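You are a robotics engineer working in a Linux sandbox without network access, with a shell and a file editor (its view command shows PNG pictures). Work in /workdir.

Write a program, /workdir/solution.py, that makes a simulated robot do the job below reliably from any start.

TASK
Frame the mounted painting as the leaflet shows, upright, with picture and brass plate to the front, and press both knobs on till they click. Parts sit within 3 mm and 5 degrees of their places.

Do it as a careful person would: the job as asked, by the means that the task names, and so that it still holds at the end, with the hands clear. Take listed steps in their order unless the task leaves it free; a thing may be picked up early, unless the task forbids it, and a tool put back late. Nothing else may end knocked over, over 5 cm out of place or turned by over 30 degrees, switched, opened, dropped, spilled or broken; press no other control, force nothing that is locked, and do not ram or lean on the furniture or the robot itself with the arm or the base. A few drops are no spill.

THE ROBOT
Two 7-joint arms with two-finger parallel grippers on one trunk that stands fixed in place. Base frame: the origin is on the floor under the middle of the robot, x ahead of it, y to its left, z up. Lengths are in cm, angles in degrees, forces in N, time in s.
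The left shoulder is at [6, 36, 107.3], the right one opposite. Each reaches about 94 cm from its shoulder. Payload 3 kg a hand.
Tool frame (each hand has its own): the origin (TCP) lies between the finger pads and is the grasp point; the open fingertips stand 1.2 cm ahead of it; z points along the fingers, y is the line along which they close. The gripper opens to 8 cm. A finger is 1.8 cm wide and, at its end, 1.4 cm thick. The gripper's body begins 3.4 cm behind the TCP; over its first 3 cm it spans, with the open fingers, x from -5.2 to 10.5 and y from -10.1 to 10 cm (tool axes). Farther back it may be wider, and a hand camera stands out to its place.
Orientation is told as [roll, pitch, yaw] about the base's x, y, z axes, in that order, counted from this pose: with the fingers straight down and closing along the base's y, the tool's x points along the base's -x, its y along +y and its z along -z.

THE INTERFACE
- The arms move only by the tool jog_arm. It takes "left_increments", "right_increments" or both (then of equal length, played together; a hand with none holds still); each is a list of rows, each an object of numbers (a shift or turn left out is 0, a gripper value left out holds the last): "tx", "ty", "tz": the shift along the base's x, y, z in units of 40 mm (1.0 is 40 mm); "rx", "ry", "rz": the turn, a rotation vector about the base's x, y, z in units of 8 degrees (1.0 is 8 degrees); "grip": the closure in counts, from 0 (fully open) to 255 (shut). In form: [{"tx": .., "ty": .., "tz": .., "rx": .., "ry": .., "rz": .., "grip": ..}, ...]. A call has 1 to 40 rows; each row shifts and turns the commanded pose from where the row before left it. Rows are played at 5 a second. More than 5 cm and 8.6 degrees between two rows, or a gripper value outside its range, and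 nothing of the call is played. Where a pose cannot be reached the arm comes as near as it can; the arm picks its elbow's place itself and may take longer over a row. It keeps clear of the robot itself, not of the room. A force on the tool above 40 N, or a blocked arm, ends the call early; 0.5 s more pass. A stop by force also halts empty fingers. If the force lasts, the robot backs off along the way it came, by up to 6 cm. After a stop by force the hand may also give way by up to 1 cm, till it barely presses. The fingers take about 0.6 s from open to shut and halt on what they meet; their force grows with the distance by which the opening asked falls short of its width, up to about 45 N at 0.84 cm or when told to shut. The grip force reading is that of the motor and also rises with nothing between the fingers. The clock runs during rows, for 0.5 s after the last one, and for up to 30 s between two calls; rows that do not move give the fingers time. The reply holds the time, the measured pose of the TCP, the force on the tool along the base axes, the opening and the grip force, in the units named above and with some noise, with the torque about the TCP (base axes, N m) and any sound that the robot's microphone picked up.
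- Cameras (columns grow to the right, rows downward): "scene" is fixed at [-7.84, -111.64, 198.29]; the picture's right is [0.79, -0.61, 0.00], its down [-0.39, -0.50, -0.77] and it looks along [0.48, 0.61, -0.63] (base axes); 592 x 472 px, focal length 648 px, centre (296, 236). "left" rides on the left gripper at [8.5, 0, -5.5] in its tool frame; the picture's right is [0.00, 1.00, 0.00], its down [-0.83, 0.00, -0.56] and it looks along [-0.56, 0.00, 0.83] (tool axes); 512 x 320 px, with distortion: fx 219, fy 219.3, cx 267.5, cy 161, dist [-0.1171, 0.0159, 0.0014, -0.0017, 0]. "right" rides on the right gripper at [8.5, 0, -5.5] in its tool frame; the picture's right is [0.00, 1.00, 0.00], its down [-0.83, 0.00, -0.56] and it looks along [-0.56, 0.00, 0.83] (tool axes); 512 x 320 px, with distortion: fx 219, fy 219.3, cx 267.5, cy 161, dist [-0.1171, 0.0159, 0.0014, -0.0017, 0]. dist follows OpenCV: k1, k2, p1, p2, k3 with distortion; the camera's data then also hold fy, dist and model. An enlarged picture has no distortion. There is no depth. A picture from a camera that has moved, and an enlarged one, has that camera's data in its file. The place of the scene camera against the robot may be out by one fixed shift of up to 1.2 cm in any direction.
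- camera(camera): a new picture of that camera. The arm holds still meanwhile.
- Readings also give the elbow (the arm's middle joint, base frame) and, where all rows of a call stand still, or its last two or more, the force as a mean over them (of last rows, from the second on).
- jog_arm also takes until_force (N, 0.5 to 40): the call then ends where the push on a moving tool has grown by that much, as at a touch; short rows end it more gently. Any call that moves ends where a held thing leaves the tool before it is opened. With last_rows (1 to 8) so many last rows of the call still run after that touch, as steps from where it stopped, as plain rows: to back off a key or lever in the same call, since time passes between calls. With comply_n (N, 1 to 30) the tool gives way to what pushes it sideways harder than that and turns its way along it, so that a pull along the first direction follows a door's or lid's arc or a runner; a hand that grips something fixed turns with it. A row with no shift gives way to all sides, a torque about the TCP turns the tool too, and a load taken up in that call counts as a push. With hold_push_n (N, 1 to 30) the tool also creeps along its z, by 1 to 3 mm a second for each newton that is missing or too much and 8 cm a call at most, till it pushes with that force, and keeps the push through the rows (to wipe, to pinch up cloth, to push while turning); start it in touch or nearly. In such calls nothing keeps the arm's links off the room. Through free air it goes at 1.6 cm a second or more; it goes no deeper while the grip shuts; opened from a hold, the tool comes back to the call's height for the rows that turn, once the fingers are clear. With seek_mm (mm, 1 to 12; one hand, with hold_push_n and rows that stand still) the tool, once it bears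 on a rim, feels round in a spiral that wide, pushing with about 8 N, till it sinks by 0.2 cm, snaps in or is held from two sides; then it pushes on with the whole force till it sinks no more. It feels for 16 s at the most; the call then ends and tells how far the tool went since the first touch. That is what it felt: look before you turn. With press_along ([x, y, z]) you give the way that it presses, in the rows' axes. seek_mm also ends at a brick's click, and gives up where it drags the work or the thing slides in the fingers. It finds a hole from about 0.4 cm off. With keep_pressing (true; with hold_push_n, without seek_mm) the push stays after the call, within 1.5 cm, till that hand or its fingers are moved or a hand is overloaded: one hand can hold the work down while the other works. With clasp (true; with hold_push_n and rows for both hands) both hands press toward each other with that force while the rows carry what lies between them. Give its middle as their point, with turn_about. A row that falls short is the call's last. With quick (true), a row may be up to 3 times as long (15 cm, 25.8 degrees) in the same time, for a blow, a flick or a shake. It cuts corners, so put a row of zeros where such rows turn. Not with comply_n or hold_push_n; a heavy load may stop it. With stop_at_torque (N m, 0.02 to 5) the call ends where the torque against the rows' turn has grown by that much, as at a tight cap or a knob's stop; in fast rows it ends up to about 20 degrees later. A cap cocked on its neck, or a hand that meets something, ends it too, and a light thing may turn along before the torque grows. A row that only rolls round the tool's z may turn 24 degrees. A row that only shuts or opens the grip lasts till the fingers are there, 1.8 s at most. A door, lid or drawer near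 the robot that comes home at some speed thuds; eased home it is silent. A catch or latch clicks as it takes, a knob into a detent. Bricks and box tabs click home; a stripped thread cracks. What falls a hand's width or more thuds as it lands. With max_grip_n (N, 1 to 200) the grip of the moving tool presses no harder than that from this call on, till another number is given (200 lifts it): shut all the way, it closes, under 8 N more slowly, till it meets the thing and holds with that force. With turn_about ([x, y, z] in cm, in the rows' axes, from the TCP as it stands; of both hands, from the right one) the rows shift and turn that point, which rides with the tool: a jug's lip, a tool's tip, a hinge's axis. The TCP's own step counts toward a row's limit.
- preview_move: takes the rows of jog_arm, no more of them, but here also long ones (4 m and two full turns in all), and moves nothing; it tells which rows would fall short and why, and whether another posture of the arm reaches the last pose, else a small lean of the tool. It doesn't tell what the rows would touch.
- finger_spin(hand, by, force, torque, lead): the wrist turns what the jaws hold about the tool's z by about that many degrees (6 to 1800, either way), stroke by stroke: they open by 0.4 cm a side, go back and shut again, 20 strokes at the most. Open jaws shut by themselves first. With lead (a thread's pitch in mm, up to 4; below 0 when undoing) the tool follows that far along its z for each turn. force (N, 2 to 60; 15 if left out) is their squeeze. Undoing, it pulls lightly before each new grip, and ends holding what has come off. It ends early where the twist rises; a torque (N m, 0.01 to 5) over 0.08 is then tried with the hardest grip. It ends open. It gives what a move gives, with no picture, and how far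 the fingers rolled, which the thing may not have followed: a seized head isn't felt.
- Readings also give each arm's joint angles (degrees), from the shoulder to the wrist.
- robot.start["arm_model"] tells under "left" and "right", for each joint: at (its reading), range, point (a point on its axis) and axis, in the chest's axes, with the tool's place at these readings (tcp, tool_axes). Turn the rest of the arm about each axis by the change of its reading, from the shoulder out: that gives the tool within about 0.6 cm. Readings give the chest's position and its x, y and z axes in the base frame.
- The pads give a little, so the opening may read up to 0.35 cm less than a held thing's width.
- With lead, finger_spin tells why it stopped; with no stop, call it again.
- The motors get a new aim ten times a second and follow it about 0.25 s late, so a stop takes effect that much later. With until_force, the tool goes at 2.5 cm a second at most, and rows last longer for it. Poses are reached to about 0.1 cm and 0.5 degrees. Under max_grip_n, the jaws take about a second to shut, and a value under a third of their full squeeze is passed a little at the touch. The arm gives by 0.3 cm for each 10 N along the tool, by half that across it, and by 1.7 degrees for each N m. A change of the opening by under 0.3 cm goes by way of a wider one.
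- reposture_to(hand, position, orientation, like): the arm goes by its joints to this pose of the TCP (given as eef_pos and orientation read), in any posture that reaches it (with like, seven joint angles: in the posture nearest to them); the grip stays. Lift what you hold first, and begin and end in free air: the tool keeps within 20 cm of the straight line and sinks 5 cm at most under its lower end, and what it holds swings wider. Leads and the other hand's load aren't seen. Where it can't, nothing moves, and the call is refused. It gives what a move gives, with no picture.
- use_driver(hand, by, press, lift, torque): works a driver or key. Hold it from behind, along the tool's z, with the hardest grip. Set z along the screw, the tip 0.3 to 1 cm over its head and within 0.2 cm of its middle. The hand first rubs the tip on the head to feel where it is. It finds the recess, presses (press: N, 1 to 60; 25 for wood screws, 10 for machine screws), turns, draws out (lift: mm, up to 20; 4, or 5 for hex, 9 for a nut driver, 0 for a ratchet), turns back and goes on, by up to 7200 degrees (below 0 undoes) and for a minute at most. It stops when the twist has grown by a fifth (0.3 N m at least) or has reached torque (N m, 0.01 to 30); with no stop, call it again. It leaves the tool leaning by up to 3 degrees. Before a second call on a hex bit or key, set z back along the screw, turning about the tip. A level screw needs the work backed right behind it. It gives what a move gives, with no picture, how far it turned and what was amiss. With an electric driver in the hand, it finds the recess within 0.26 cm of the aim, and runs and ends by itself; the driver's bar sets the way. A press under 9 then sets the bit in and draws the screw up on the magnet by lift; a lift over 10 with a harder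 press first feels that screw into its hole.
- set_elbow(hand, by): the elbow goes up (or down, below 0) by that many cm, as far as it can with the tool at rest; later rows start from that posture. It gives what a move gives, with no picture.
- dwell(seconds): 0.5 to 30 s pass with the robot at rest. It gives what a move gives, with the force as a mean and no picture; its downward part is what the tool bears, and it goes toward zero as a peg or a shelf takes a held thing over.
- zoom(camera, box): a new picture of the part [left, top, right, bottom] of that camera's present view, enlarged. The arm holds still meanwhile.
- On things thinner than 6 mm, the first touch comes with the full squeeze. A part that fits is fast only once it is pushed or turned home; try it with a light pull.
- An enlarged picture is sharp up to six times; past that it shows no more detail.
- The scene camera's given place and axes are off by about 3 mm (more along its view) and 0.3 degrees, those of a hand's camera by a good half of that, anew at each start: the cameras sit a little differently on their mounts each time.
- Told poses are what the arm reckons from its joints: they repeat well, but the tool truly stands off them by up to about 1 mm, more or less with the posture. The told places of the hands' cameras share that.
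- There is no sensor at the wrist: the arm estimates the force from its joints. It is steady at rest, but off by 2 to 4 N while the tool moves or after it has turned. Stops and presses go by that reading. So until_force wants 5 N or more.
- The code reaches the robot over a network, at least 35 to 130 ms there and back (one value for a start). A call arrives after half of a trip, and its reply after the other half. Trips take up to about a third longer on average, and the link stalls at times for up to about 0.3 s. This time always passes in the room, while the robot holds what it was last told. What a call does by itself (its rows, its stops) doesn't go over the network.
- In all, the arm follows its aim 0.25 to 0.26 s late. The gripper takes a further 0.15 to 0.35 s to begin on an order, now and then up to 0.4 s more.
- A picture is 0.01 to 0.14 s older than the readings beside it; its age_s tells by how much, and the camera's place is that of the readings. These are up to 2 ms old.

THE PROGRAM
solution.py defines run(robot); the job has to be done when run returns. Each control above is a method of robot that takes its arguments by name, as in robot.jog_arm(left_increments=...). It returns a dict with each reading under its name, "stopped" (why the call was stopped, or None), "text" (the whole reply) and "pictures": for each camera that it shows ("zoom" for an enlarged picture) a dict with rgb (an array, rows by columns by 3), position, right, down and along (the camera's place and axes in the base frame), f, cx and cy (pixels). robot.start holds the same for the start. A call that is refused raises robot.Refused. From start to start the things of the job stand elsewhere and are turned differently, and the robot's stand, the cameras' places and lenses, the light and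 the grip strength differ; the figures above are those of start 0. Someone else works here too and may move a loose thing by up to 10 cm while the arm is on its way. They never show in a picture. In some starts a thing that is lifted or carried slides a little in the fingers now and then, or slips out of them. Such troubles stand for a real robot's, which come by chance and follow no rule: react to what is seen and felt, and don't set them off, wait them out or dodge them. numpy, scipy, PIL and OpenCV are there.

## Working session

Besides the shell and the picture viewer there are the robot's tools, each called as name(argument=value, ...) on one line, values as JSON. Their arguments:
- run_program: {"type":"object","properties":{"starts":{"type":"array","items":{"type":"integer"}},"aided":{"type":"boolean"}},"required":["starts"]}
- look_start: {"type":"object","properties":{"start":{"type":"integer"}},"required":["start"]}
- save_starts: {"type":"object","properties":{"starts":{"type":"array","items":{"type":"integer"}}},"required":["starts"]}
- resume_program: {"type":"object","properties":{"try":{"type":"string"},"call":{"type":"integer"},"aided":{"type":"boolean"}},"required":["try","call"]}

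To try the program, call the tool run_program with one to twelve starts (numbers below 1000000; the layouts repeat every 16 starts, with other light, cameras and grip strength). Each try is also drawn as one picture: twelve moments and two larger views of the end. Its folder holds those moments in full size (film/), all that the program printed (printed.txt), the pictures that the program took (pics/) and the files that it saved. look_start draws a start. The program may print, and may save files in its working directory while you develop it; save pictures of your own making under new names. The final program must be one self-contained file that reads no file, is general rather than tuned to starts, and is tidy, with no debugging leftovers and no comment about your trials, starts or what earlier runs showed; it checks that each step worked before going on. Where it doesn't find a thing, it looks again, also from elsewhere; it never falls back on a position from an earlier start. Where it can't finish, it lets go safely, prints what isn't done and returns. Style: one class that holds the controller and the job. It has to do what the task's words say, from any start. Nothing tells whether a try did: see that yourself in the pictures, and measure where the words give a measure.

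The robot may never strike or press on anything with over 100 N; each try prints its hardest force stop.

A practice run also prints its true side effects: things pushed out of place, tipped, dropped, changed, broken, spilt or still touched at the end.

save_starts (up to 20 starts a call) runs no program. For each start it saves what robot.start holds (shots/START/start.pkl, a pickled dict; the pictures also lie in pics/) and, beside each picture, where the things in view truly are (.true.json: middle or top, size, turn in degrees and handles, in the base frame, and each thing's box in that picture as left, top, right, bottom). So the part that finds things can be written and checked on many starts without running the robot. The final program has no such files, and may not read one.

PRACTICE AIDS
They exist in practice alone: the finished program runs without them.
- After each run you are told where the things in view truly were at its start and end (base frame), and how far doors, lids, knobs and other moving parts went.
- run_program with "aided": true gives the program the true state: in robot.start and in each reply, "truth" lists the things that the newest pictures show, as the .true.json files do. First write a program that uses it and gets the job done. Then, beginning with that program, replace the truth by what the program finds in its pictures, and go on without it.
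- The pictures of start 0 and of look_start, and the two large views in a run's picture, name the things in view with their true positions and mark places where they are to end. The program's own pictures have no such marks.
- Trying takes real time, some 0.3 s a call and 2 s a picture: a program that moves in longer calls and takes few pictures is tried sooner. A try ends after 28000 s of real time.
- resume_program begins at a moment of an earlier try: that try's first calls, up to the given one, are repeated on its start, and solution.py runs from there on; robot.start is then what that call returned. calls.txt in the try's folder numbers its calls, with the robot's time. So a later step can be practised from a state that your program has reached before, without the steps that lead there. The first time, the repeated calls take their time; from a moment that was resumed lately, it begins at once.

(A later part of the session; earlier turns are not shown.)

run_program(starts=[99,100,101,102,103,104,105,106,107,108,109,111])

```text
start 99: the program ran to its end; ended at 1899 s after 1106 calls; force stops 0; side effects: none; picture: runs/034_start99/film.png
truly, at the start (base frame, cm): frame plinth middle [81.8, -17.7, 76.2], turned -105.0 degrees; grooved post middle [70.9, 2.6, 76.6], turned -87.0 degrees; grooved post middle [76.2, -32.9, 76.6], turned -91.0 degrees; clear pane middle [65.6, -41.2, 84.5], turned -128.0 degrees; window mount middle [75.7, 13.2, 84.5], turned -84.0 degrees; mounted painting middle [84.7, -45.2, 84.5], turned -120.0 degrees; backing board middle [88.5, 6.1, 84.5], turned -76.0 degrees; top rail middle [63.8, -17.1, 75.7], turned -94.0 degrees; brass knob middle [70.5, -14.0, 76.1], turned -78.0 degrees; brass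 knob middle [72.0, -24.3, 76.1], turned -93.0 degrees; slotted block middle [65.7, -41.2, 76.3], turned -128.0 degrees; slotted block middle [75.6, 13.2, 76.3], turned -84.0 degrees; slotted block middle [88.4, 6.1, 76.3], turned -76.0 degrees; slotted block middle [84.6, -45.1, 76.3], turned -120.0 degrees
truly, at the end (base frame, cm): frame plinth middle [65.4, -6.4, 76.2], turned -94.0 degrees; grooved post middle [66.0, 0.5, 86.6], turned -94.0 degrees; grooved post middle [64.9, -13.3, 86.6], turned 86.0 degrees; clear pane middle [68.8, -48.9, 84.5], turned -158.0 degrees; window mount middle [69.6, 14.8, 84.5], turned -103.0 degrees; mounted painting middle [77.5, -5.6, 76.4], turned -99.0 degrees; backing board middle [66.4, -6.5, 86.3], turned -94.0 degrees; top rail middle [60.0, -30.0, 75.7], turned -94.0 degrees; brass knob middle [78.0, -58.1, 76.1], turned -78.0 degrees; brass knob middle [72.0, -62.1, 76.1], turned -93.0 degrees
[182 314s]    m0182_029_post_best 0.66 [ 1.6  -0.   -0.7   0.   -5.73  0.  ] NOTE slid
[227 384s] TROUBLE the pane is not where it was ['slide_aside', 'slide_aside', 'refind', 'hush', 'refind']
[274 462s]    m0274_044_post_best 0.71 [ 1.46 -0.   -0.72  0.    9.73  0.  ] NOTE slid
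[379 609s] NOTE ['heard: thud']
[380 610s] TROUBLE the painting slipped out of the right hand ['present', 'travel', '<genexpr>', 'swing', 'check_loads']
[446 720s] TROUBLE the painting is nowhere to be seen []
[510 828s] TROUBLE the painting is nowhere to be seen []
[575 948s] TROUBLE the painting is nowhere to be seen []
[636 1059s] TROUBLE the painting is nowhere to be seen []
[693 1155s] TROUBLE the painting is nowhere to be seen []
[754 1269s] TROUBLE the painting is nowhere to be seen []
[813 1379s] TROUBLE the painting is nowhere to be seen []
[871 1480s] TROUBLE the painting is nowhere to be seen []
[934 1592s] TROUBLE the painting is nowhere to be seen []
[992 1691s] TROUBLE the painting is nowhere to be seen []
[1049 1792s] TROUBLE the painting is nowhere to be seen []
[1106 1899s] TROUBLE the painting is nowhere to be seen []
 undone ['painting', 'mount', 'pane', 'rail', 'knob', 'knob'] []

start 100: the program ran to its end; ended at 906 s after 583 calls; force stops 0; side effects: none; picture: runs/034_start100/film.png
truly, at the start (base frame, cm): frame plinth middle [79.8, -15.3, 76.2], turned -103.0 degrees; grooved post middle [74.3, -1.4, 76.6], turned -91.0 degrees; grooved post middle [76.4, -30.7, 76.6], turned -95.0 degrees; clear pane middle [77.7, -42.9, 84.5], turned -87.0 degrees; window mount middle [71.5, 9.4, 84.5], turned -130.0 degrees; mounted painting middle [86.3, -42.4, 84.5], turned -86.0 degrees; backing board middle [89.0, 6.3, 84.5], turned -97.0 degrees; top rail middle [60.4, -24.8, 75.7], turned -95.0 degrees; brass knob middle [67.5, -11.5, 76.1], turned -115.0 degrees; brass knob middle [69.3, -22.5, 76.1], turned -87.0 degrees; slotted block middle [71.4, 9.5, 76.3], turned -130.0 degrees; slotted block middle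 [88.8, 6.3, 76.3], turned -97.0 degrees
truly, at the end (base frame, cm): frame plinth middle [65.6, -8.6, 76.2], turned -90.0 degrees; grooved post middle [65.6, -1.7, 86.6], turned -90.0 degrees; grooved post middle [65.6, -15.5, 86.6], turned 90.0 degrees; clear pane middle [64.6, -8.6, 86.3], turned -90.0 degrees; window mount middle [65.3, -8.7, 86.3], turned -90.0 degrees; mounted painting middle [65.9, -8.6, 86.3], turned -90.0 degrees; backing board middle [66.6, -8.6, 86.3], turned -90.0 degrees; top rail middle [65.5, -8.7, 96.0], turned -90.0 degrees; brass knob middle [65.6, -15.5, 97.8], turned -43.0 degrees; brass knob middle [65.6, -1.7, 97.8], turned -16.0 degrees
The painting is framed.
[181 320s]    m0181_029_post_best 0.63 [  1.42   0.    -0.21  -0.   -10.27   0.  ] NOTE slid
 undone [] []

start 101: the program ran to its end; ended at 887 s after 489 calls; force stops 0; side effects: none; picture: runs/034_start101/film.png
truly, at the start (base frame, cm): frame plinth middle [80.0, -16.2, 76.2], turned -81.0 degrees; grooved post middle [75.9, -0.7, 76.6], turned -90.0 degrees; grooved post middle [69.5, -34.0, 76.6], turned -110.0 degrees; clear pane middle [82.1, -56.3, 84.5], turned -61.0 degrees; window mount middle [76.6, 24.7, 84.5], turned -116.0 degrees; mounted painting middle [87.6, -42.7, 84.5], turned -108.0 degrees; backing board middle [86.5, 7.3, 84.5], turned -88.0 degrees; top rail middle [60.2, -13.2, 75.7], turned -98.0 degrees; brass knob middle [67.1, -13.0, 76.1], turned -73.0 degrees; brass knob middle [67.5, -21.1, 76.1], turned -71.0 degrees; slotted block middle [76.4, 24.8, 76.3], turned -116.0 degrees; slotted block middle [86.3, 7.3, 76.3], turned -88.0 degrees
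truly, at the end (base frame, cm): frame plinth middle [64.2, -6.3, 76.2], turned -90.0 degrees; grooved post middle [64.2, 0.6, 86.6], turned -91.0 degrees; grooved post middle [70.6, -3.3, 76.6], turned -2.0 degrees; clear pane middle [82.1, -56.3, 84.5], turned -61.0 degrees; window mount middle [76.6, 24.7, 84.5], turned -116.0 degrees; mounted painting middle [87.6, -42.7, 84.5], turned -108.0 degrees; backing board middle [86.5, 7.3, 84.5], turned -88.0 degrees; top rail middle [61.9, -46.3, 75.7], turned -98.0 degrees; brass knob middle [78.0, -32.0, 76.1], turned -93.0 degrees; brass knob middle [69.9, -42.0, 76.1], turned -71.0 degrees
Not done: the post is not in its place; the board is not in its place; the painting is not in its place; the mount is not in its place; the pane is not in its place; the rail is not in its place; the knob is not in its place; the knob is not in its place.
[174 294s]    m0174_029_post_best 0.63 [ 1.72 -0.   -0.6  -0.    4.5  -0.  ] NOTE slid
[224 368s] NOTE ['heard: thud', 'stopped (right hand): the held thing left the tool; the commanded pose is now the measured one']
[225 369s] TROUBLE the post slipped out of the right hand ['look_at', 'travel', '<genexpr>', 'swing', 'check_loads']
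[261 432s] TROUBLE no hand can get at the post ['park', 'park', 'pick', 'grip', 'grip']
[287 483s] TROUBLE no hand can get at the post ['park', 'park', 'pick', 'grip', 'grip']
[308 528s] TROUBLE no hand can get at the post ['park', 'park', 'pick', 'grip', 'grip']
[330 575s] TROUBLE no hand can get at the post ['park', 'park', 'pick', 'grip', 'grip']
[349 614s] TROUBLE no hand can get at the post ['park', 'park', 'pick', 'grip', 'grip']
[371 658s] TROUBLE no hand can get at the post ['park', 'park', 'pick', 'grip', 'grip']
[391 697s] TROUBLE no hand can get at the post ['park', 'park', 'pick', 'grip', 'grip']
[411 738s] TROUBLE no hand can get at the post ['park', 'park', 'pick', 'grip', 'grip']
[432 779s] TROUBLE no hand can get at the post ['park', 'park', 'pick', 'grip', 'grip']
[451 815s] TROUBLE no hand can get at the post ['park', 'park', 'pick', 'grip', 'grip']
[470 850s] TROUBLE no hand can get at the post ['park', 'park', 'pick', 'grip', 'grip']
[489 888s] TROUBLE no hand can get at the post ['park', 'park', 'pick', 'grip', 'grip']
 undone ['post', 'board', 'painting', 'mount', 'pane', 'rail', 'knob', 'knob'] []

start 102: the program ran to its end; ended at 1938 s after 1106 calls; force stops 0; side effects: none; picture: runs/034_start102/film.png
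truly, at the start (base frame, cm): frame plinth middle [80.7, -16.3, 76.2], turned -78.0 degrees; grooved post middle [75.9, -0.7, 76.6], turned -90.0 degrees; grooved post middle [73.9, -36.0, 76.6], turned -91.0 degrees; clear pane middle [78.0, -54.2, 84.5], turned -77.0 degrees; window mount middle [65.7, 9.5, 84.5], turned -118.0 degrees; mounted painting middle [95.5, -34.2, 84.5], turned -121.0 degrees; backing board middle [84.7, 6.9, 84.5], turned -104.0 degrees; top rail middle [62.0, -13.3, 75.7], turned -70.0 degrees; brass knob middle [71.2, -7.5, 76.1], turned -76.0 degrees; brass knob middle [70.7, -18.7, 76.1], turned -87.0 degrees; slotted block middle [65.5, 9.6, 76.3], turned -118.0 degrees; slotted block middle [84.6, 6.9, 76.3], turned -104.0 degrees
truly, at the end (base frame, cm): frame plinth middle [64.5, -9.2, 76.2], turned -89.0 degrees; grooved post middle [64.3, -2.3, 86.6], turned -89.0 degrees; grooved post middle [64.6, -16.2, 86.6], turned 91.0 degrees; clear pane middle [63.4, -9.3, 86.3], turned -89.0 degrees; window mount middle [64.1, -9.2, 86.3], turned -89.0 degrees; mounted painting middle [64.8, -9.3, 86.3], turned -89.0 degrees; backing board middle [65.5, -9.2, 86.3], turned -89.0 degrees; top rail middle [21.9, -8.5, 5.3], turned 4.0 degrees; brass knob middle [69.9, 26.2, 76.1], turned -82.0 degrees; brass knob middle [65.8, -44.1, 76.1], turned -102.0 degrees
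[84 161s] NOTE ['heard: thud']
[85 162s] NOTE ['heard: thud']
[85 162s] TROUBLE the rail slipped out of the left hand ['set_down', 'travel', '<genexpr>', 'swing', 'check_loads']
[123 232s] TROUBLE no hand can get at the rail ['park', 'park', 'pick', 'grip', 'grip']
[150 275s] TROUBLE no hand can get at the rail ['park', 'park', 'pick', 'grip', 'grip']
[248 454s] TROUBLE the knob is not where it was ['grip', 'grip', 'refind', 'hush', 'refind']
[309 583s] TROUBLE no hand can get at the rail ['park', 'park', 'pick', 'grip', 'grip']
[339 640s] TROUBLE no hand can get at the rail ['park', 'park', 'pick', 'grip', 'grip']
[742 1266s] TROUBLE the rail is nowhere to be seen []
[811 1387s] TROUBLE the rail is nowhere to be seen []
[878 1525s] TROUBLE no hand can get at the rail ['park', 'park', 'pick', 'grip', 'grip']
[942 1641s] TROUBLE the rail is nowhere to be seen []
[1008 1763s] TROUBLE the right camera finds no place to look from ['examine', 'look_at', 'look_at', 'look_at', 'look_at']
[1058 1859s] TROUBLE no hand can get at the rail ['park', 'park', 'pick', 'grip', 'grip']
[1084 1901s] TROUBLE no hand can get at the rail ['park', 'park', 'pick', 'grip', 'grip']
[1106 1938s] TROUBLE no hand can get at the rail ['park', 'park', 'pick', 'grip', 'grip']
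 undone ['rail', 'knob', 'knob'] []

start 103: the program ran to its end; ended at 1047 s after 678 calls; force stops 0; side effects: none; picture: runs/034_start103/film.png
truly, at the start (base frame, cm): frame plinth middle [82.9, -15.2, 76.2], turned -115.0 degrees; grooved post middle [75.9, -0.7, 76.6], turned -90.0 degrees; grooved post middle [70.6, -33.5, 76.6], turned -79.0 degrees; clear pane middle [66.0, -50.2, 84.5], turned -93.0 degrees; window mount middle [72.4, 15.2, 84.5], turned -124.0 degrees; mounted painting middle [93.0, -38.6, 84.5], turned -68.0 degrees; backing board middle [85.1, 7.3, 84.5], turned -77.0 degrees; top rail middle [60.6, -18.6, 75.7], turned -82.0 degrees; brass knob middle [71.2, -11.0, 76.1], turned -69.0 degrees; brass knob middle [70.8, -21.2, 76.1], turned -82.0 degrees; slotted block middle [72.3, 15.3, 76.3], turned -124.0 degrees; slotted block middle [66.1, -50.2, 76.3], turned -93.0 degrees; slotted block middle [84.9, 7.3, 76.3], turned -77.0 degrees
truly, at the end (base frame, cm): frame plinth middle [64.4, -6.0, 76.2], turned -93.0 degrees; grooved post middle [64.8, 0.9, 86.6], turned -93.0 degrees; grooved post middle [64.1, -12.9, 86.6], turned 87.0 degrees; clear pane middle [63.5, -6.0, 86.3], turned -93.0 degrees; window mount middle [64.1, -6.0, 86.3], turned -93.0 degrees; mounted painting middle [64.8, -6.1, 86.3], turned -93.0 degrees; backing board middle [65.4, -6.1, 86.3], turned -93.0 degrees; top rail middle [64.4, -6.1, 96.0], turned -93.0 degrees; brass knob middle [64.8, 0.9, 97.8], turned 17.0 degrees; brass knob middle [64.1, -12.9, 97.8], turned 8.0 degrees
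The painting is framed.
[76 149s] TROUBLE the fingers missed the rail ['park', 'park', 'pick', 'grip', 'grip']
[182 348s] TROUBLE the knob doesn't lie as it seemed to ['park', 'park', 'pick', 'grip', 'grip']
[339 591s]    m0339_049_post_best 0.65 [ 1.22 -0.   -0.57 -0.    6.64  0.  ] NOTE slid
 undone [] []

start 104: the program ran to its end; ended at 883 s after 584 calls; force stops 0; side effects: none; picture: runs/034_start104/film.png
truly, at the start (base frame, cm): frame plinth middle [79.6, -14.7, 76.2], turned -106.0 degrees; grooved post middle [77.2, -0.6, 76.6], turned -89.0 degrees; grooved post middle [70.0, -30.9, 76.6], turned -87.0 degrees; clear pane middle [65.1, -42.4, 84.5], turned -126.0 degrees; window mount middle [66.5, 22.0, 84.5], turned -88.0 degrees; mounted painting middle [82.5, -43.1, 84.5], turned -92.0 degrees; backing board middle [84.8, 8.9, 84.5], turned -66.0 degrees; top rail middle [60.1, -17.3, 75.7], turned -92.0 degrees; brass knob middle [67.9, -8.2, 76.1], turned -119.0 degrees; brass knob middle [68.1, -15.3, 76.1], turned -82.0 degrees; slotted block middle [66.4, 22.0, 76.3], turned -88.0 degrees; slotted block middle [65.3, -42.4, 76.3], turned -126.0 degrees; slotted block middle [84.7, 8.8, 76.3], turned -66.0 degrees
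truly, at the end (base frame, cm): frame plinth middle [64.5, -6.3, 76.2], turned -90.0 degrees; grooved post middle [64.5, 0.6, 86.6], turned -90.0 degrees; grooved post middle [64.4, -13.2, 86.6], turned 90.0 degrees; clear pane middle [63.5, -6.3, 86.3], turned -90.0 degrees; window mount middle [64.1, -6.2, 86.3], turned -90.0 degrees; mounted painting middle [64.8, -6.3, 86.3], turned -90.0 degrees; backing board middle [65.4, -6.3, 86.3], turned -90.0 degrees; top rail middle [64.5, -6.3, 96.0], turned -90.0 degrees; brass knob middle [64.5, 0.6, 97.8], turned -30.0 degrees; brass knob middle [64.4, -13.2, 97.8], turned 9.0 degrees
The painting is framed.
 undone [] []

start 105: the program ran to its end; ended at 928 s after 664 calls; force stops 0; side effects: none; picture: runs/034_start105/film.png
truly, at the start (base frame, cm): frame plinth middle [77.6, -15.4, 76.2], turned -85.0 degrees; grooved post middle [67.5, 1.0, 76.6], turned -97.0 degrees; grooved post middle [75.2, -29.8, 76.6], turned -91.0 degrees; clear pane middle [70.4, -48.6, 84.5], turned -53.0 degrees; window mount middle [69.0, 19.4, 84.5], turned -75.0 degrees; mounted painting middle [83.3, -44.0, 84.5], turned -122.0 degrees; backing board middle [87.5, 7.1, 84.5], turned -95.0 degrees; top rail middle [59.9, -22.8, 75.7], turned -88.0 degrees; brass knob middle [65.5, -11.2, 76.1], turned -83.0 degrees; brass knob middle [65.8, -23.3, 76.1], turned -106.0 degrees; slotted block middle [68.9, 19.4, 76.3], turned -75.0 degrees; slotted block middle [70.6, -48.5, 76.3], turned -53.0 degrees; slotted block middle [87.4, 7.1, 76.3], turned -95.0 degrees; slotted block middle [83.2, -43.9, 76.3], turned -122.0 degrees
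truly, at the end (base frame, cm): frame plinth middle [64.6, -6.4, 76.2], turned -89.0 degrees; grooved post middle [64.4, 0.5, 86.6], turned -89.0 degrees; grooved post middle [64.7, -13.4, 86.6], turned 91.0 degrees; clear pane middle [63.5, -6.4, 86.3], turned -89.0 degrees; window mount middle [64.3, -6.4, 86.3], turned -89.0 degrees; mounted painting middle [64.8, -6.4, 86.3], turned -89.0 degrees; backing board middle [65.6, -6.4, 86.3], turned -89.0 degrees; top rail middle [64.5, -6.5, 96.0], turned -89.0 degrees; brass knob middle [64.4, 0.5, 97.8], turned 11.0 degrees; brass knob middle [64.7, -13.4, 97.8], turned -44.0 degrees
The painting is framed.
[185 311s]    m0185_032_post_best 0.56 [ 1.59  0.   -0.67  0.    6.68 -0.  ] NOTE slid
[341 495s]    m0341_050_post_best 0.59 [ 3.3  -0.   -0.67 -0.    8.55  0.  ] NOTE slid
 undone [] []

start 106: the program ran to its end; ended at 893 s after 573 calls; force stops 0; side effects: none; picture: runs/034_start106/film.png
truly, at the start (base frame, cm): frame plinth middle [79.0, -18.9, 76.2], turned -83.0 degrees; grooved post middle [72.3, -1.0, 76.6], turned -108.0 degrees; grooved post middle [76.8, -32.8, 76.6], turned -89.0 degrees; clear pane middle [80.0, -55.6, 84.5], turned -81.0 degrees; window mount middle [67.6, 11.1, 84.5], turned -64.0 degrees; mounted painting middle [86.2, -41.9, 84.5], turned -109.0 degrees; backing board middle [91.1, 5.6, 84.5], turned -119.0 degrees; top rail middle [59.8, -15.9, 75.7], turned -95.0 degrees; brass knob middle [69.9, -8.6, 76.1], turned -89.0 degrees; brass knob middle [68.1, -24.8, 76.1], turned -78.0 degrees; slotted block middle [67.4, 11.0, 76.3], turned -64.0 degrees
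truly, at the end (base frame, cm): frame plinth middle [65.1, -7.8, 76.2], turned -92.0 degrees; grooved post middle [64.9, -14.7, 86.6], turned 88.0 degrees; grooved post middle [65.4, -0.9, 86.6], turned -92.0 degrees; clear pane middle [64.1, -7.7, 86.3], turned -92.0 degrees; window mount middle [64.8, -7.7, 86.3], turned -92.0 degrees; mounted painting middle [65.4, -7.8, 86.3], turned -92.0 degrees; backing board middle [66.1, -7.8, 86.3], turned -92.0 degrees; top rail middle [65.2, -7.7, 96.0], turned -92.0 degrees; brass knob middle [64.9, -14.7, 97.8], turned -32.0 degrees; brass knob middle [65.4, -0.9, 97.8], turned 11.0 degrees
The painting is framed.
[226 415s]    m0226_041_post_best 0.66 [ 3.31 -0.   -0.86 -0.    7.21  0.  ] NOTE slid
 undone [] []

start 107: the program ran to its end; ended at 846 s after 572 calls; force stops 0; side effects: none; picture: runs/034_start107/film.png
truly, at the start (base frame, cm): frame plinth middle [78.0, -14.3, 76.2], turned -94.0 degrees; grooved post middle [75.9, -0.7, 76.6], turned -90.0 degrees; grooved post middle [69.2, -33.6, 76.6], turned -89.0 degrees; clear pane middle [68.8, -49.5, 84.5], turned -111.0 degrees; window mount middle [74.1, 17.2, 84.5], turned -104.0 degrees; mounted painting middle [88.2, -43.5, 84.5], turned -80.0 degrees; backing board middle [87.6, 6.6, 84.5], turned -74.0 degrees; top rail middle [62.8, -15.3, 75.7], turned -98.0 degrees; brass knob middle [69.7, -8.6, 76.1], turned -77.0 degrees; brass knob middle [68.7, -17.1, 76.1], turned -101.0 degrees; slotted block middle [74.0, 17.2, 76.3], turned -104.0 degrees; slotted block middle [69.0, -49.5, 76.3], turned -111.0 degrees; slotted block middle [87.5, 6.6, 76.3], turned -74.0 degrees
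truly, at the end (base frame, cm): frame plinth middle [64.4, -6.2, 76.2], turned -91.0 degrees; grooved post middle [64.5, 0.7, 86.6], turned -91.0 degrees; grooved post middle [64.4, -13.1, 86.6], turned 89.0 degrees; clear pane middle [63.5, -6.2, 86.3], turned -90.0 degrees; window mount middle [64.1, -6.2, 86.3], turned -91.0 degrees; mounted painting middle [64.8, -6.2, 86.3], turned -91.0 degrees; backing board middle [65.4, -6.2, 86.3], turned -90.0 degrees; top rail middle [64.5, -6.2, 96.0], turned -91.0 degrees; brass knob middle [64.4, -13.1, 97.8], turned -63.0 degrees; brass knob middle [64.5, 0.7, 97.8], turned -13.0 degrees
The painting is framed.
[188 320s]    m0188_029_post_best 0.71 [ 1.68  0.   -0.72  0.    0.35 -0.  ] NOTE slid
[242 400s]    m0242_039_post_best 0.73 [ 2.07 -0.   -0.06  0.    0.44  0.  ] NOTE slid
 undone [] []

start 108: the program ran to its end; ended at 1027 s after 675 calls; force stops 0; side effects: none; picture: runs/034_start108/film.png
truly, at the start (base frame, cm): frame plinth middle [79.6, -15.2, 76.2], turned -99.0 degrees; grooved post middle [68.3, 1.8, 76.6], turned -75.0 degrees; grooved post middle [69.4, -29.8, 76.6], turned -91.0 degrees; clear pane middle [68.1, -43.0, 84.5], turned -116.0 degrees; window mount middle [78.0, 17.4, 84.5], turned -81.0 degrees; mounted painting middle [85.7, -42.2, 84.5], turned -72.0 degrees; backing board middle [90.2, 9.2, 84.5], turned -73.0 degrees; top rail middle [60.6, -12.9, 75.7], turned -90.0 degrees; brass knob middle [66.8, -9.2, 76.1], turned -91.0 degrees; brass knob middle [70.8, -11.4, 76.1], turned -83.0 degrees; slotted block middle [77.8, 17.3, 76.3], turned -81.0 degrees; slotted block middle [90.1, 9.2, 76.3], turned -73.0 degrees; slotted block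 middle [68.3, -43.1, 76.3], turned -116.0 degrees
truly, at the end (base frame, cm): frame plinth middle [64.4, -6.1, 76.2], turned -90.0 degrees; grooved post middle [64.4, 0.8, 86.6], turned -90.0 degrees; grooved post middle [64.4, -13.0, 86.6], turned 90.0 degrees; clear pane middle [63.3, -6.1, 86.3], turned -90.0 degrees; window mount middle [64.1, -6.1, 86.3], turned -90.0 degrees; mounted painting middle [64.8, -6.1, 86.3], turned -90.0 degrees; backing board middle [65.4, -6.1, 86.3], turned -90.0 degrees; top rail middle [64.4, -6.1, 96.0], turned -90.0 degrees; brass knob middle [64.4, 0.8, 97.8], turned -163.0 degrees; brass knob middle [64.4, -13.0, 97.8], turned -107.0 degrees
The painting is framed.
[75 150s] TROUBLE the fingers missed the rail ['park', 'park', 'pick', 'grip', 'grip']
[231 394s]    m0231_031_post_best 0.66 [ 1.65  0.   -0.8   0.    0.42 -0.  ] NOTE slid
[281 466s] NOTE ['heard: thud']
[282 467s] TROUBLE the post slipped out of the right hand ['meet', 'travel', '<genexpr>', 'swing', 'check_loads']
[329 546s]    m0329_044_post_best 0.7 [ 2.19 -0.   -0.1  -0.    0.18  0.  ] NOTE slid
[336 556s]    m0336_046_post_best 0.62 [ 1.22  0.    0.31 -0.    6.95 -0.  ] NOTE slid
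 undone [] []

start 109: the program ran to its end; ended at 851 s after 567 calls; force stops 0; side effects: none; picture: runs/034_start109/film.png
truly, at the start (base frame, cm): frame plinth middle [82.6, -18.5, 76.2], turned -87.0 degrees; grooved post middle [67.8, 0.1, 76.6], turned -88.0 degrees; grooved post middle [75.9, -32.7, 76.6], turned -90.0 degrees; clear pane middle [76.5, -42.7, 84.5], turned -69.0 degrees; window mount middle [71.0, 17.9, 84.5], turned -128.0 degrees; mounted painting middle [87.4, -41.6, 84.5], turned -112.0 degrees; backing board middle [83.7, 10.2, 84.5], turned -88.0 degrees; top rail middle [61.7, -17.3, 75.7], turned -104.0 degrees; brass knob middle [72.3, -10.8, 76.1], turned -98.0 degrees; brass knob middle [70.9, -24.9, 76.1], turned -121.0 degrees; slotted block middle [70.9, 18.0, 76.3], turned -128.0 degrees; slotted block middle [76.6, -42.7, 76.3], turned -69.0 degrees; slotted block middle [83.5, 10.2, 76.3], turned -88.0 degrees
truly, at the end (base frame, cm): frame plinth middle [64.3, -6.0, 76.2], turned -90.0 degrees; grooved post middle [64.3, 0.9, 86.6], turned -90.0 degrees; grooved post middle [64.2, -13.0, 86.6], turned 90.0 degrees; clear pane middle [63.2, -6.0, 86.3], turned -90.0 degrees; window mount middle [63.9, -6.0, 86.3], turned -90.0 degrees; mounted painting middle [64.5, -6.0, 86.3], turned -90.0 degrees; backing board middle [65.2, -6.0, 86.3], turned -90.0 degrees; top rail middle [64.2, -6.1, 96.0], turned -90.0 degrees; brass knob middle [64.3, 0.9, 97.8], turned 20.0 degrees; brass knob middle [64.2, -13.0, 97.8], turned -32.0 degrees
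The painting is framed.
 undone [] []

start 111: the program ran to its end; ended at 889 s after 583 calls; force stops 0; side effects: none; picture: runs/034_start111/film.png
truly, at the start (base frame, cm): frame plinth middle [77.2, -16.1, 76.2], turned -86.0 degrees; grooved post middle [74.2, 3.5, 76.6], turned -87.0 degrees; grooved post middle [68.7, -31.6, 76.6], turned -89.0 degrees; clear pane middle [72.9, -51.6, 84.5], turned -101.0 degrees; window mount middle [73.7, 16.2, 84.5], turned -55.0 degrees; mounted painting middle [83.5, -44.6, 84.5], turned -115.0 degrees; backing board middle [92.3, 8.6, 84.5], turned -80.0 degrees; top rail middle [61.0, -16.4, 75.7], turned -97.0 degrees; brass knob middle [69.1, -9.5, 76.1], turned -71.0 degrees; brass knob middle [68.3, -17.9, 76.1], turned -85.0 degrees; slotted block middle [73.5, 16.1, 76.3], turned -55.0 degrees; slotted block middle [73.0, -51.6, 76.3], turned -101.0 degrees
truly, at the end (base frame, cm): frame plinth middle [64.7, -6.6, 76.2], turned -93.0 degrees; grooved post middle [65.1, 0.3, 86.6], turned -93.0 degrees; grooved post middle [64.4, -13.5, 86.6], turned 88.0 degrees; clear pane middle [63.7, -6.5, 86.3], turned -93.0 degrees; window mount middle [64.5, -6.5, 86.3], turned -93.0 degrees; mounted painting middle [65.1, -6.6, 86.3], turned -92.0 degrees; backing board middle [65.7, -6.6, 86.3], turned -93.0 degrees; top rail middle [64.7, -6.6, 96.0], turned -93.0 degrees; brass knob middle [64.4, -13.5, 97.8], turned 7.0 degrees; brass knob middle [65.1, 0.3, 97.8], turned 22.0 degrees
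The painting is framed.
[186 319s]    m0186_032_post_best 0.65 [ 1.78  0.   -0.76  0.    0.33 -0.  ] NOTE slid
[240 398s]    m0240_042_post_best 0.84 [-0.81 -0.   -0.02  0.   -0.16 -0.  ] NOTE slid
 undone [] []
```

```bash
cd /workdir/dev; ./lg 034 99 205 260 190; ./lg 034 99 355 450 190 | cut -c1-190
```

```text
[206 346s] settled 2 miss [ 0.02 -0. -0.11] [ 0.08 -0.07 -0.23]
[207 349s] jog right {'uf': 6} [65.91, 0.47, 95.57] F [-0.9, -0.3, -1.2] w 3.19 []
[207 349s] TAP post right [0. 0.] in depth 0.72 foot [0.03 0.02] [ 0.08 -0.07 -0.23]
[208 352s] jog right {'uf': 22} [66.02, 0.55, 94.52] F [-0.6, -1.9, 19.7] w 3.19 []
[212 355s] fit m0212_034_plinth [('plinth', 1.0, 162, ([ 0.11, -0.03, -0.01, 0.03, -0.02, -0.34]))] [([-0.07, 0.05, 0.07, -0.06, 0.01, 0.02])]
[212 355s] m0212_035_post_best 0.96 [ 0.01 -0.01 -0.03 -0.05 0.1 -0.01] 
[212 355s] seat post [ 0.96 -0.03]
[212 355s] === install post
[212 355s] === slide pane [ 65.59 -41.29 84.5 ]
[212 355s] grip pane right (0, 0) [ 0. 0. 15.1] 0.2
[219 368s] m0219_036_pane_refind 0.95 [ 0.08 0.16 0. -0.25 -0.34 -0.32] up 1.0
[221 373s] jog right {'uf': 9} [65.48, -41.11, 90.58] F [2.0, -0.2, 0.6] w 3.19 []
[222 373s] m0222_037_pane_still 0.97 110 [ 0.03 -0.01 0. -0.08 -0.1 0.24]
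[223 374s] hold right pane at [ 0. -0.1 15.01] z [-0. 0. -1.] w 0.17 tool [ 65.47 -41.11 90.61] q [ -4. 20. -1. 118. -0. 41. -57.]
[227 384s] m0227_038_pane_refind 0.59 [ 0. 0. 0. -0. 0. 0.] up 1.0
[227 384s] TROUBLE the pane is not where it was ['slide_aside', 'slide_aside', 'refind', 'hush', 'refind']
[253 425s] SURVEY 15 [('leaflet', [102.9, -16.9, 88.2]), ('plinth', [65.5, -6.4, 76.1]), ('pane', [68.8, -48.9, 84.7]), ('board', [88.7, 6.1, 84.5]), ('mount', [75.8, 13.3, 84.5]), ('paintin
[253 425s] === install post
[253 425s] grip post right (0, 0) [0. 0. 7.] 0.7
[259 438s] m0259_039_post_refind 0.98 [0.01 0.09 0. 0. 0. 0.03] up 0.0
[355 572s] m0355_060_board_best 1.08 [ 0.16 0.02 0.07 -0.02 0.04 0. ] 
[355 572s] fit m0355_061_board [('board', 1.0, 95, ([-0. , -0.17, 0.06, -0.4 , 0.02, 0. ])), ('plinth', 0.96, 233, ([ 0.04, 0.08, 0.01, -0.13, -0.07, -0.08]))] [([-0. , -0.02, 0.04, -0.12, 0
[355 572s] fit m0355_062_post [('post', 0.99, 76, ([ 0.03, 0.01, -0. , -0.13, -0.05, 2.32])), ('post', 0.98, 96, ([-0.01, -0. , -0. , 0.08, -0.01, -0.83]))] 
[355 572s] TAP board left [0. 0.] in depth 0.9 foot [-0.02 0.07] [-0.21 0.27 0.05]
[356 578s] jog left {'uf': 9} [66.61, -3.67, 96.68] F [0.2, -0.6, 0.3] w 0.22 []
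[357 578s] fit m0357_063_post [('post', 0.92, 53, ([-0.06, 0.12, -0. , 0.06, -0.03, 3.94])), ('post', 0.92, 51, ([ 0.01, 0.13, -0. , 0.1 , -0.19, 0.15]))] 
[361 581s] fit m0361_064_plinth [('plinth', 0.96, 297, ([ 0.02, -0.02, -0.02, 0.08, -0.02, 0.11]))] [([-0.02, 0.04, 0.04, 0.03, -0.03, 0.14])]
[361 581s] m0361_065_board_best 1.02 [-0.05 0. 0.03 0.03 -0.02 -0.02] 
[361 581s] seat board [1.02 0.03]
[361 581s] === install painting
[361 581s] grip painting right (0, 6) [ 0. 0. 15.1] 1.6
[370 596s] m0370_066_painting_refind 0.97 [ 0.03 0.3 -0. 0.01 0.02 0.03] up 1.0
[372 601s] jog right {'uf': 9} [84.94, -45.09, 90.7] F [0.0, 0.6, -0.8] w 3.17 []
[373 601s] m0373_067_painting_still 1.0 104 [-0.01 -0.01 0. -0.01 -0.01 -0.02]
[374 602s] jog right {'uf': 9} [84.1, -44.64, 90.8] F [-0.3, 0.0, 1.2] w 3.17 []
[375 603s] hold right painting at [ 0. 0.02 15.05] z [-0. -0. -1.] w 0.16 tool [ 84.09 -44.65 90.8 ] q [ -7. 54. 1. 60. -3. 64. -65.]
[379 609s] rep right {} [65.73, -6.47, 113.3] F [-0.9, 0.0, 0.8] w 0.0 ['heard: thud']
[379 609s] NOTE ['heard: thud']
[380 610s] TROUBLE the painting slipped out of the right hand ['present', 'travel', '<genexpr>', 'swing', 'check_loads']
[407 652s] SURVEY 14 [('leaflet', [102.7, -16.9, 88.2]), ('plinth', [65.5, -6.5, 76.1]), ('block', [87.9, 5.9, 76.3]), ('block', [84.6, -45.2, 76.3]), ('pane', [68.8, -49.0, 84.7]), ('mount'
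[426 684s] SURVEY 14 [('leaflet', [102.8, -16.9, 88.2]), ('plinth', [65.5, -6.5, 76.1]), ('block', [88.0, 5.9, 76.3]), ('block', [84.7, -45.3, 76.3]), ('pane', [68.8, -49.1, 84.7]), ('mount'
[446 720s] SURVEY 14 [('leaflet', [102.8, -16.8, 88.2]), ('plinth', [65.5, -6.4, 76.1]), ('block', [87.9, 6.0, 76.3]), ('block', [84.6, -45.2, 76.3]), ('pane', [68.7, -49.0, 84.7]), ('mount'
[446 720s] TROUBLE the painting is nowhere to be seen []
```

View /workdir/runs/034_start99/film.png

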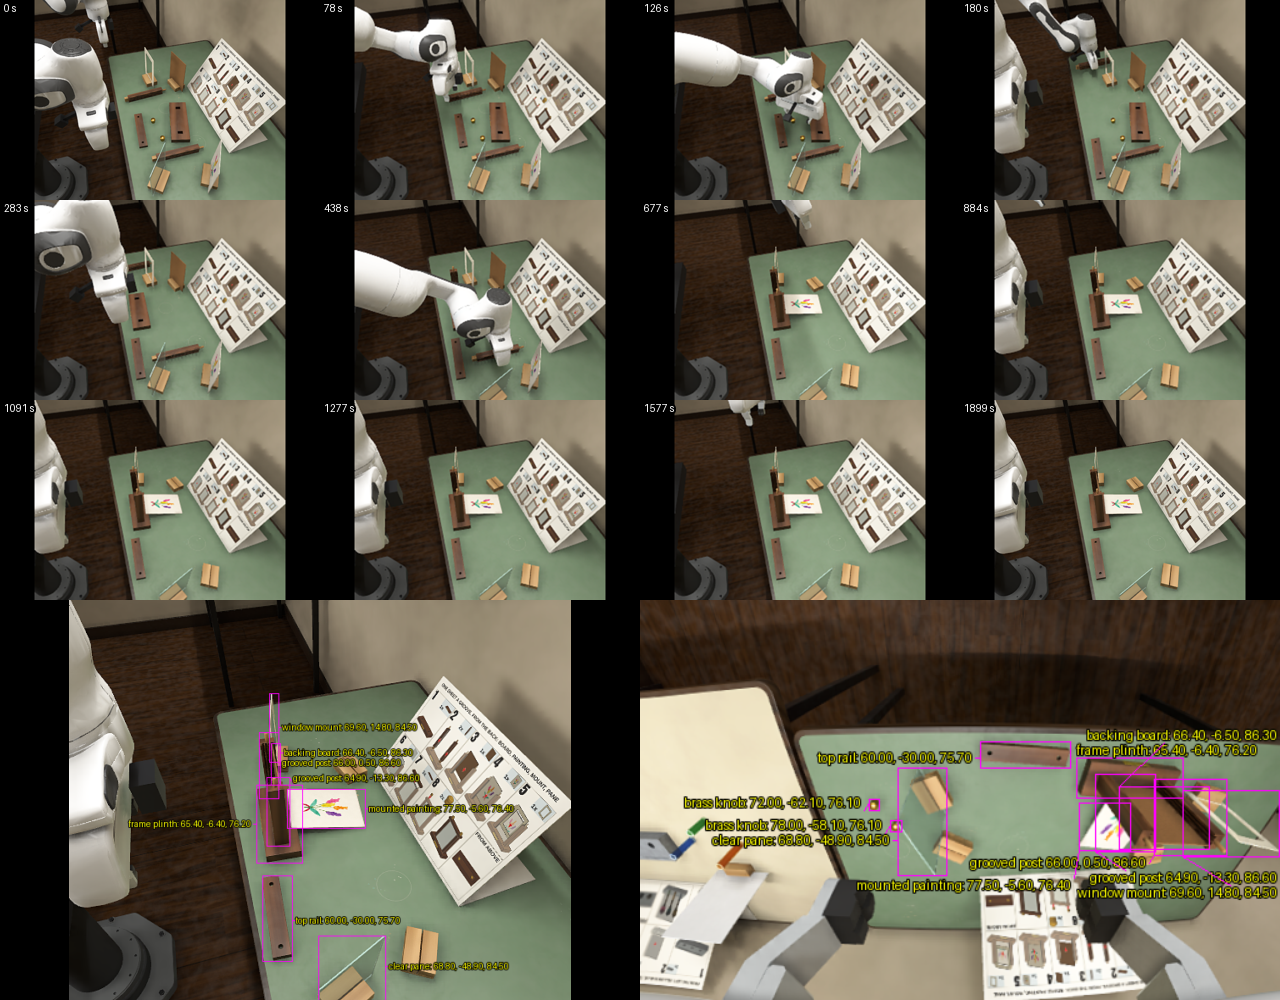

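```bash
cd /workdir/dev; ./lg 034 101 210 290 170 | cut -c1-170; grep SURVEY ../runs/034_start101/log.txt | sed -n 2p | cut -c1-700; echo; ./lg 034 102 66 152 170;  ./lg 034 102 280 345 170; grep SURVEY ../runs/034_start102/log.txt | grep -o -E "^\[[0-9 s]*\] SURVEY [0-9]*|\('rail', [^)]*\)" | tr '\n' ' '
```

```text
[216 353s] m0216_036_post_refind 1.0 [-0.03 -0.13 -0. -0. -0. -0.12] up 0.0
[218 357s] jog right {'uf': 9} [67.61, -33.27, 76.59] F [0.7, -0.1, -1.0] w 4.37 []
[219 357s] m0219_037_post_still 0.99 87 [ 0.02 0.03 0. 0. -0. -0.1 ]
[220 359s] hold right post at [ 0.04 -0. 7.07] z [1. 0. 0.] w 2.17 tool [ 67.61 -33.28 76.56] q [ 7. 40. -5. 110. 6. 30. 19.]
[224 368s] rep left {} [55.81, 21.34, 113.97] F [-2.4, 1.3, -1.6] w 7.97 ['heard: thud', 'stopped (right hand): the held thing left the tool; the commanded pose is now th
[224 368s] NOTE ['heard: thud', 'stopped (right hand): the held thing left the tool; the commanded pose is now the measured one']
[225 369s] TROUBLE the post slipped out of the right hand ['look_at', 'travel', '<genexpr>', 'swing', 'check_loads']
[252 410s] SURVEY 15 [('leaflet', [106.1, -4.9, 88.2]), ('plinth', [64.2, -6.2, 76.1]), ('board', [86.6, 7.4, 84.5]), ('pane', [82.2, -56.2, 84.5]), ('mount', [76.7, 24.9
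[261 432s] m0261_038_post_refind 0.95 [ 0. -0. -0. 0. -0. -0.] up 0.0
[261 432s] examined post [70.62 -3.48 76.6 ] turned 180 up 0.0 [0.94, 0.95, 0.01, 0.71, 0.0, 0.95]
[261 432s] === install post
[261 432s] === park post [70.62 -3.48 76.6 ]
[261 432s] TROUBLE no hand can get at the post ['park', 'park', 'pick', 'grip', 'grip']
[287 483s] SURVEY 15 [('leaflet', [106.1, -5.0, 88.2]), ('plinth', [64.2, -6.2, 76.1]), ('board', [86.6, 7.3, 84.5]), ('pane', [82.1, -56.2, 84.5]), ('mount', [76.6, 24.9
[287 483s] === install post
[287 483s] === park post [70.66 -3.52 76.6 ]
[287 483s] TROUBLE no hand can get at the post ['park', 'park', 'pick', 'grip', 'grip']
[252 410s] SURVEY 15 [('leaflet', [106.1, -4.9, 88.2]), ('plinth', [64.2, -6.2, 76.1]), ('board', [86.6, 7.4, 84.5]), ('pane', [82.2, -56.2, 84.5]), ('mount', [76.7, 24.9, 84.5]), ('painting', [87.7, -42.8, 84.5]), ('rail', [62.0, -46.4, 75.7]), ('knob', [70.0, -42.1, 76.1]), ('knob', [78.1, -32.0, 76.1]), ('post', [70.7, -3.5, 76.6])]

[69 134s] m0069_008_knob_refind 0.94 [ 0.77 0.47 -0.66 20.99 -83.91 -34.83] up 1.0
[69 134s] examined knob [71.22 -7.6 76.1 ] turned 93 up 1.0 []
[69 134s] === park rail [ 62.06 -13.24 75.7 ]
[69 134s] grip rail left (0, 0) [0. 0. 1.5] 0.3
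[78 150s] m0078_009_rail_refind 0.99 [-0.04 -0.13 0. 0. 0. 0.16] up 1.0
[80 156s] jog left {'uf': 9} [61.97, -13.38, 76.59] F [1.1, -0.8, 1.1] w 5.59 []
[81 156s] m0081_010_rail_still 0.91 84 [ 0. -0.03 -0. -0. -0. -0.07]
[82 157s] hold left rail at [ 0. -0. 1.58] z [-0. 0. -1.] w 3.55 tool [ 61.97 -13.38 76.58] q [ 35. 60. 9. 72. -10. 49. -23.]
[84 161s] rep left {} [62.1, -13.36, 105.48] F [-0.1, -1.0, -0.4] w 0.0 ['heard: thud']
[84 161s] NOTE ['heard: thud']
[85 162s] jog left {} [62.09, -13.34, 105.43] F [0.3, -1.1, -0.7] w 2.0 ['heard: thud']
[85 162s] NOTE ['heard: thud']
[85 162s] TROUBLE the rail slipped out of the left hand ['set_down', 'travel', '<genexpr>', 'swing', 'check_loads']
[111 206s] SURVEY 15 [('leaflet', [105.0, -4.6, 88.2]), ('plinth', [80.7, -16.4, 76.2]), ('mount', [65.6, 9.5, 84.5]), ('pane', [78.2, -54.3, 84.5]), ('board', [84.8, 6.9
[123 232s] m0123_011_rail_refind 0.48 [-0.63 0.24 -0. 0. -0. -0.27] up 1.0
[123 232s] examined rail [99.24 7.99 75.7 ] turned 177 up 1.0 [0.92, 0.73, 0.54, 0.89, 0.33, 0.48]
[123 232s] === park rail [99.24 7.99 75.7 ]
[123 232s] TROUBLE no hand can get at the rail ['park', 'park', 'pick', 'grip', 'grip']
[150 275s] SURVEY 15 [('leaflet', [104.9, -4.6, 88.2]), ('plinth', [80.7, -16.4, 76.2]), ('mount', [65.6, 9.5, 84.5]), ('pane', [78.1, -54.3, 84.5]), ('board', [84.7, 6.9
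[150 275s] === park rail [99.19 7.9 75.7 ]
[150 275s] TROUBLE no hand can get at the rail ['park', 'park', 'pick', 'grip', 'grip']
[295 551s] SURVEY 15 [('leaflet', [105.0, -4.5, 88.2]), ('plinth', [80.7, -16.3, 76.2]), ('mount', [65.6, 9.6, 84.5]), ('pane', [78.1, -54.4, 84.5]), ('board', [84.8, 6.9
[302 570s] m0302_019_rail_refind 0.89 [-0.05 -0.41 -0. 0. 0. 0.02] up 1.0
[302 570s] examined rail [98.82 -8.71 76.29] turned 177 up 1.0 [0.41, 0.5, 0.38, 0.43, 0.54, 0.89]
[309 583s] m0309_020_knob_refind 0.89 [ 0.2 0.04 -1.95 176.32 24.22 23.92] up 1.0
[309 583s] examined knob [ 65.09 -11.36 76.1 ] turned 180 up 1.0 []
[309 583s] === park rail [98.82 -8.71 76.29]
[309 583s] TROUBLE no hand can get at the rail ['park', 'park', 'pick', 'grip', 'grip']
[333 622s] SURVEY 15 [('leaflet', [105.0, -4.6, 88.2]), ('plinth', [80.7, -16.4, 76.2]), ('mount', [65.6, 9.5, 84.5]), ('pane', [78.1, -54.3, 84.5]), ('board', [84.8, 6.9
[339 640s] m0339_021_rail_refind 0.61 [ 0.03 -0.05 0.17 -0.51 0.5 -0.04] up -0.4
[339 640s] examined rail [95.43 -8.94 81.06] turned 180 up -0.4 [0.47, 0.36, 0.31, 0.38, 0.64, 0.59]
[339 640s] === park rail [95.43 -8.94 81.06]
[339 640s] TROUBLE no hand can get at the rail ['park', 'park', 'pick', 'grip', 'grip']
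[25 36s] SURVEY 15 ('rail', [61.9, -13.4, 75.7]) [111 206s] SURVEY 15 ('rail', [99.0, 8.2, 76.6]) [150 275s] SURVEY 15 ('rail', [99.2, 7.9, 75.7]) [172 312s] SURVEY 14 [192 351s] SURVEY 14 [208 382s] SURVEY 14 [274 496s] SURVEY 14 [295 551s] SURVEY 15 ('rail', [97.1, -7.0, 78.0]) [333 622s] SURVEY 15 ('rail', [96.0, -9.7, 79.3]) [365 686s] SURVEY 14 [386 727s] SURVEY 14 [404 762s] SURVEY 14 [772 1314s] SURVEY 14 [792 1351s] SURVEY 14 [811 1387s] SURVEY 14 [832 1428s] SURVEY 14 [852 1468s] SURVEY 14 [871 1508s] SURVEY 15 ('rail', [98.0, 0.8, 76.6]) [903 1566s] SURVEY 14 [922 1603s] SURVEY 14 [942 1641s] SURVEY 14 [964 1680s] SURVEY 14 [987 1724s] SURVEY 14 [1008 1763s] SURVEY 15 ('rail', [128.9, -74.5, 72.4]) [1030 1802s] SURVEY 14 [1052 1842s] SURVEY 15 ('rail', [99.2, 8.2, 76.0]) [1084 1901s] SURVEY 15 ('rail', [99.1, 7.7, 75.7]) [1106 1938s] SURVEY 15 ('rail', [99.5, 8.0, 75.7]) 
```

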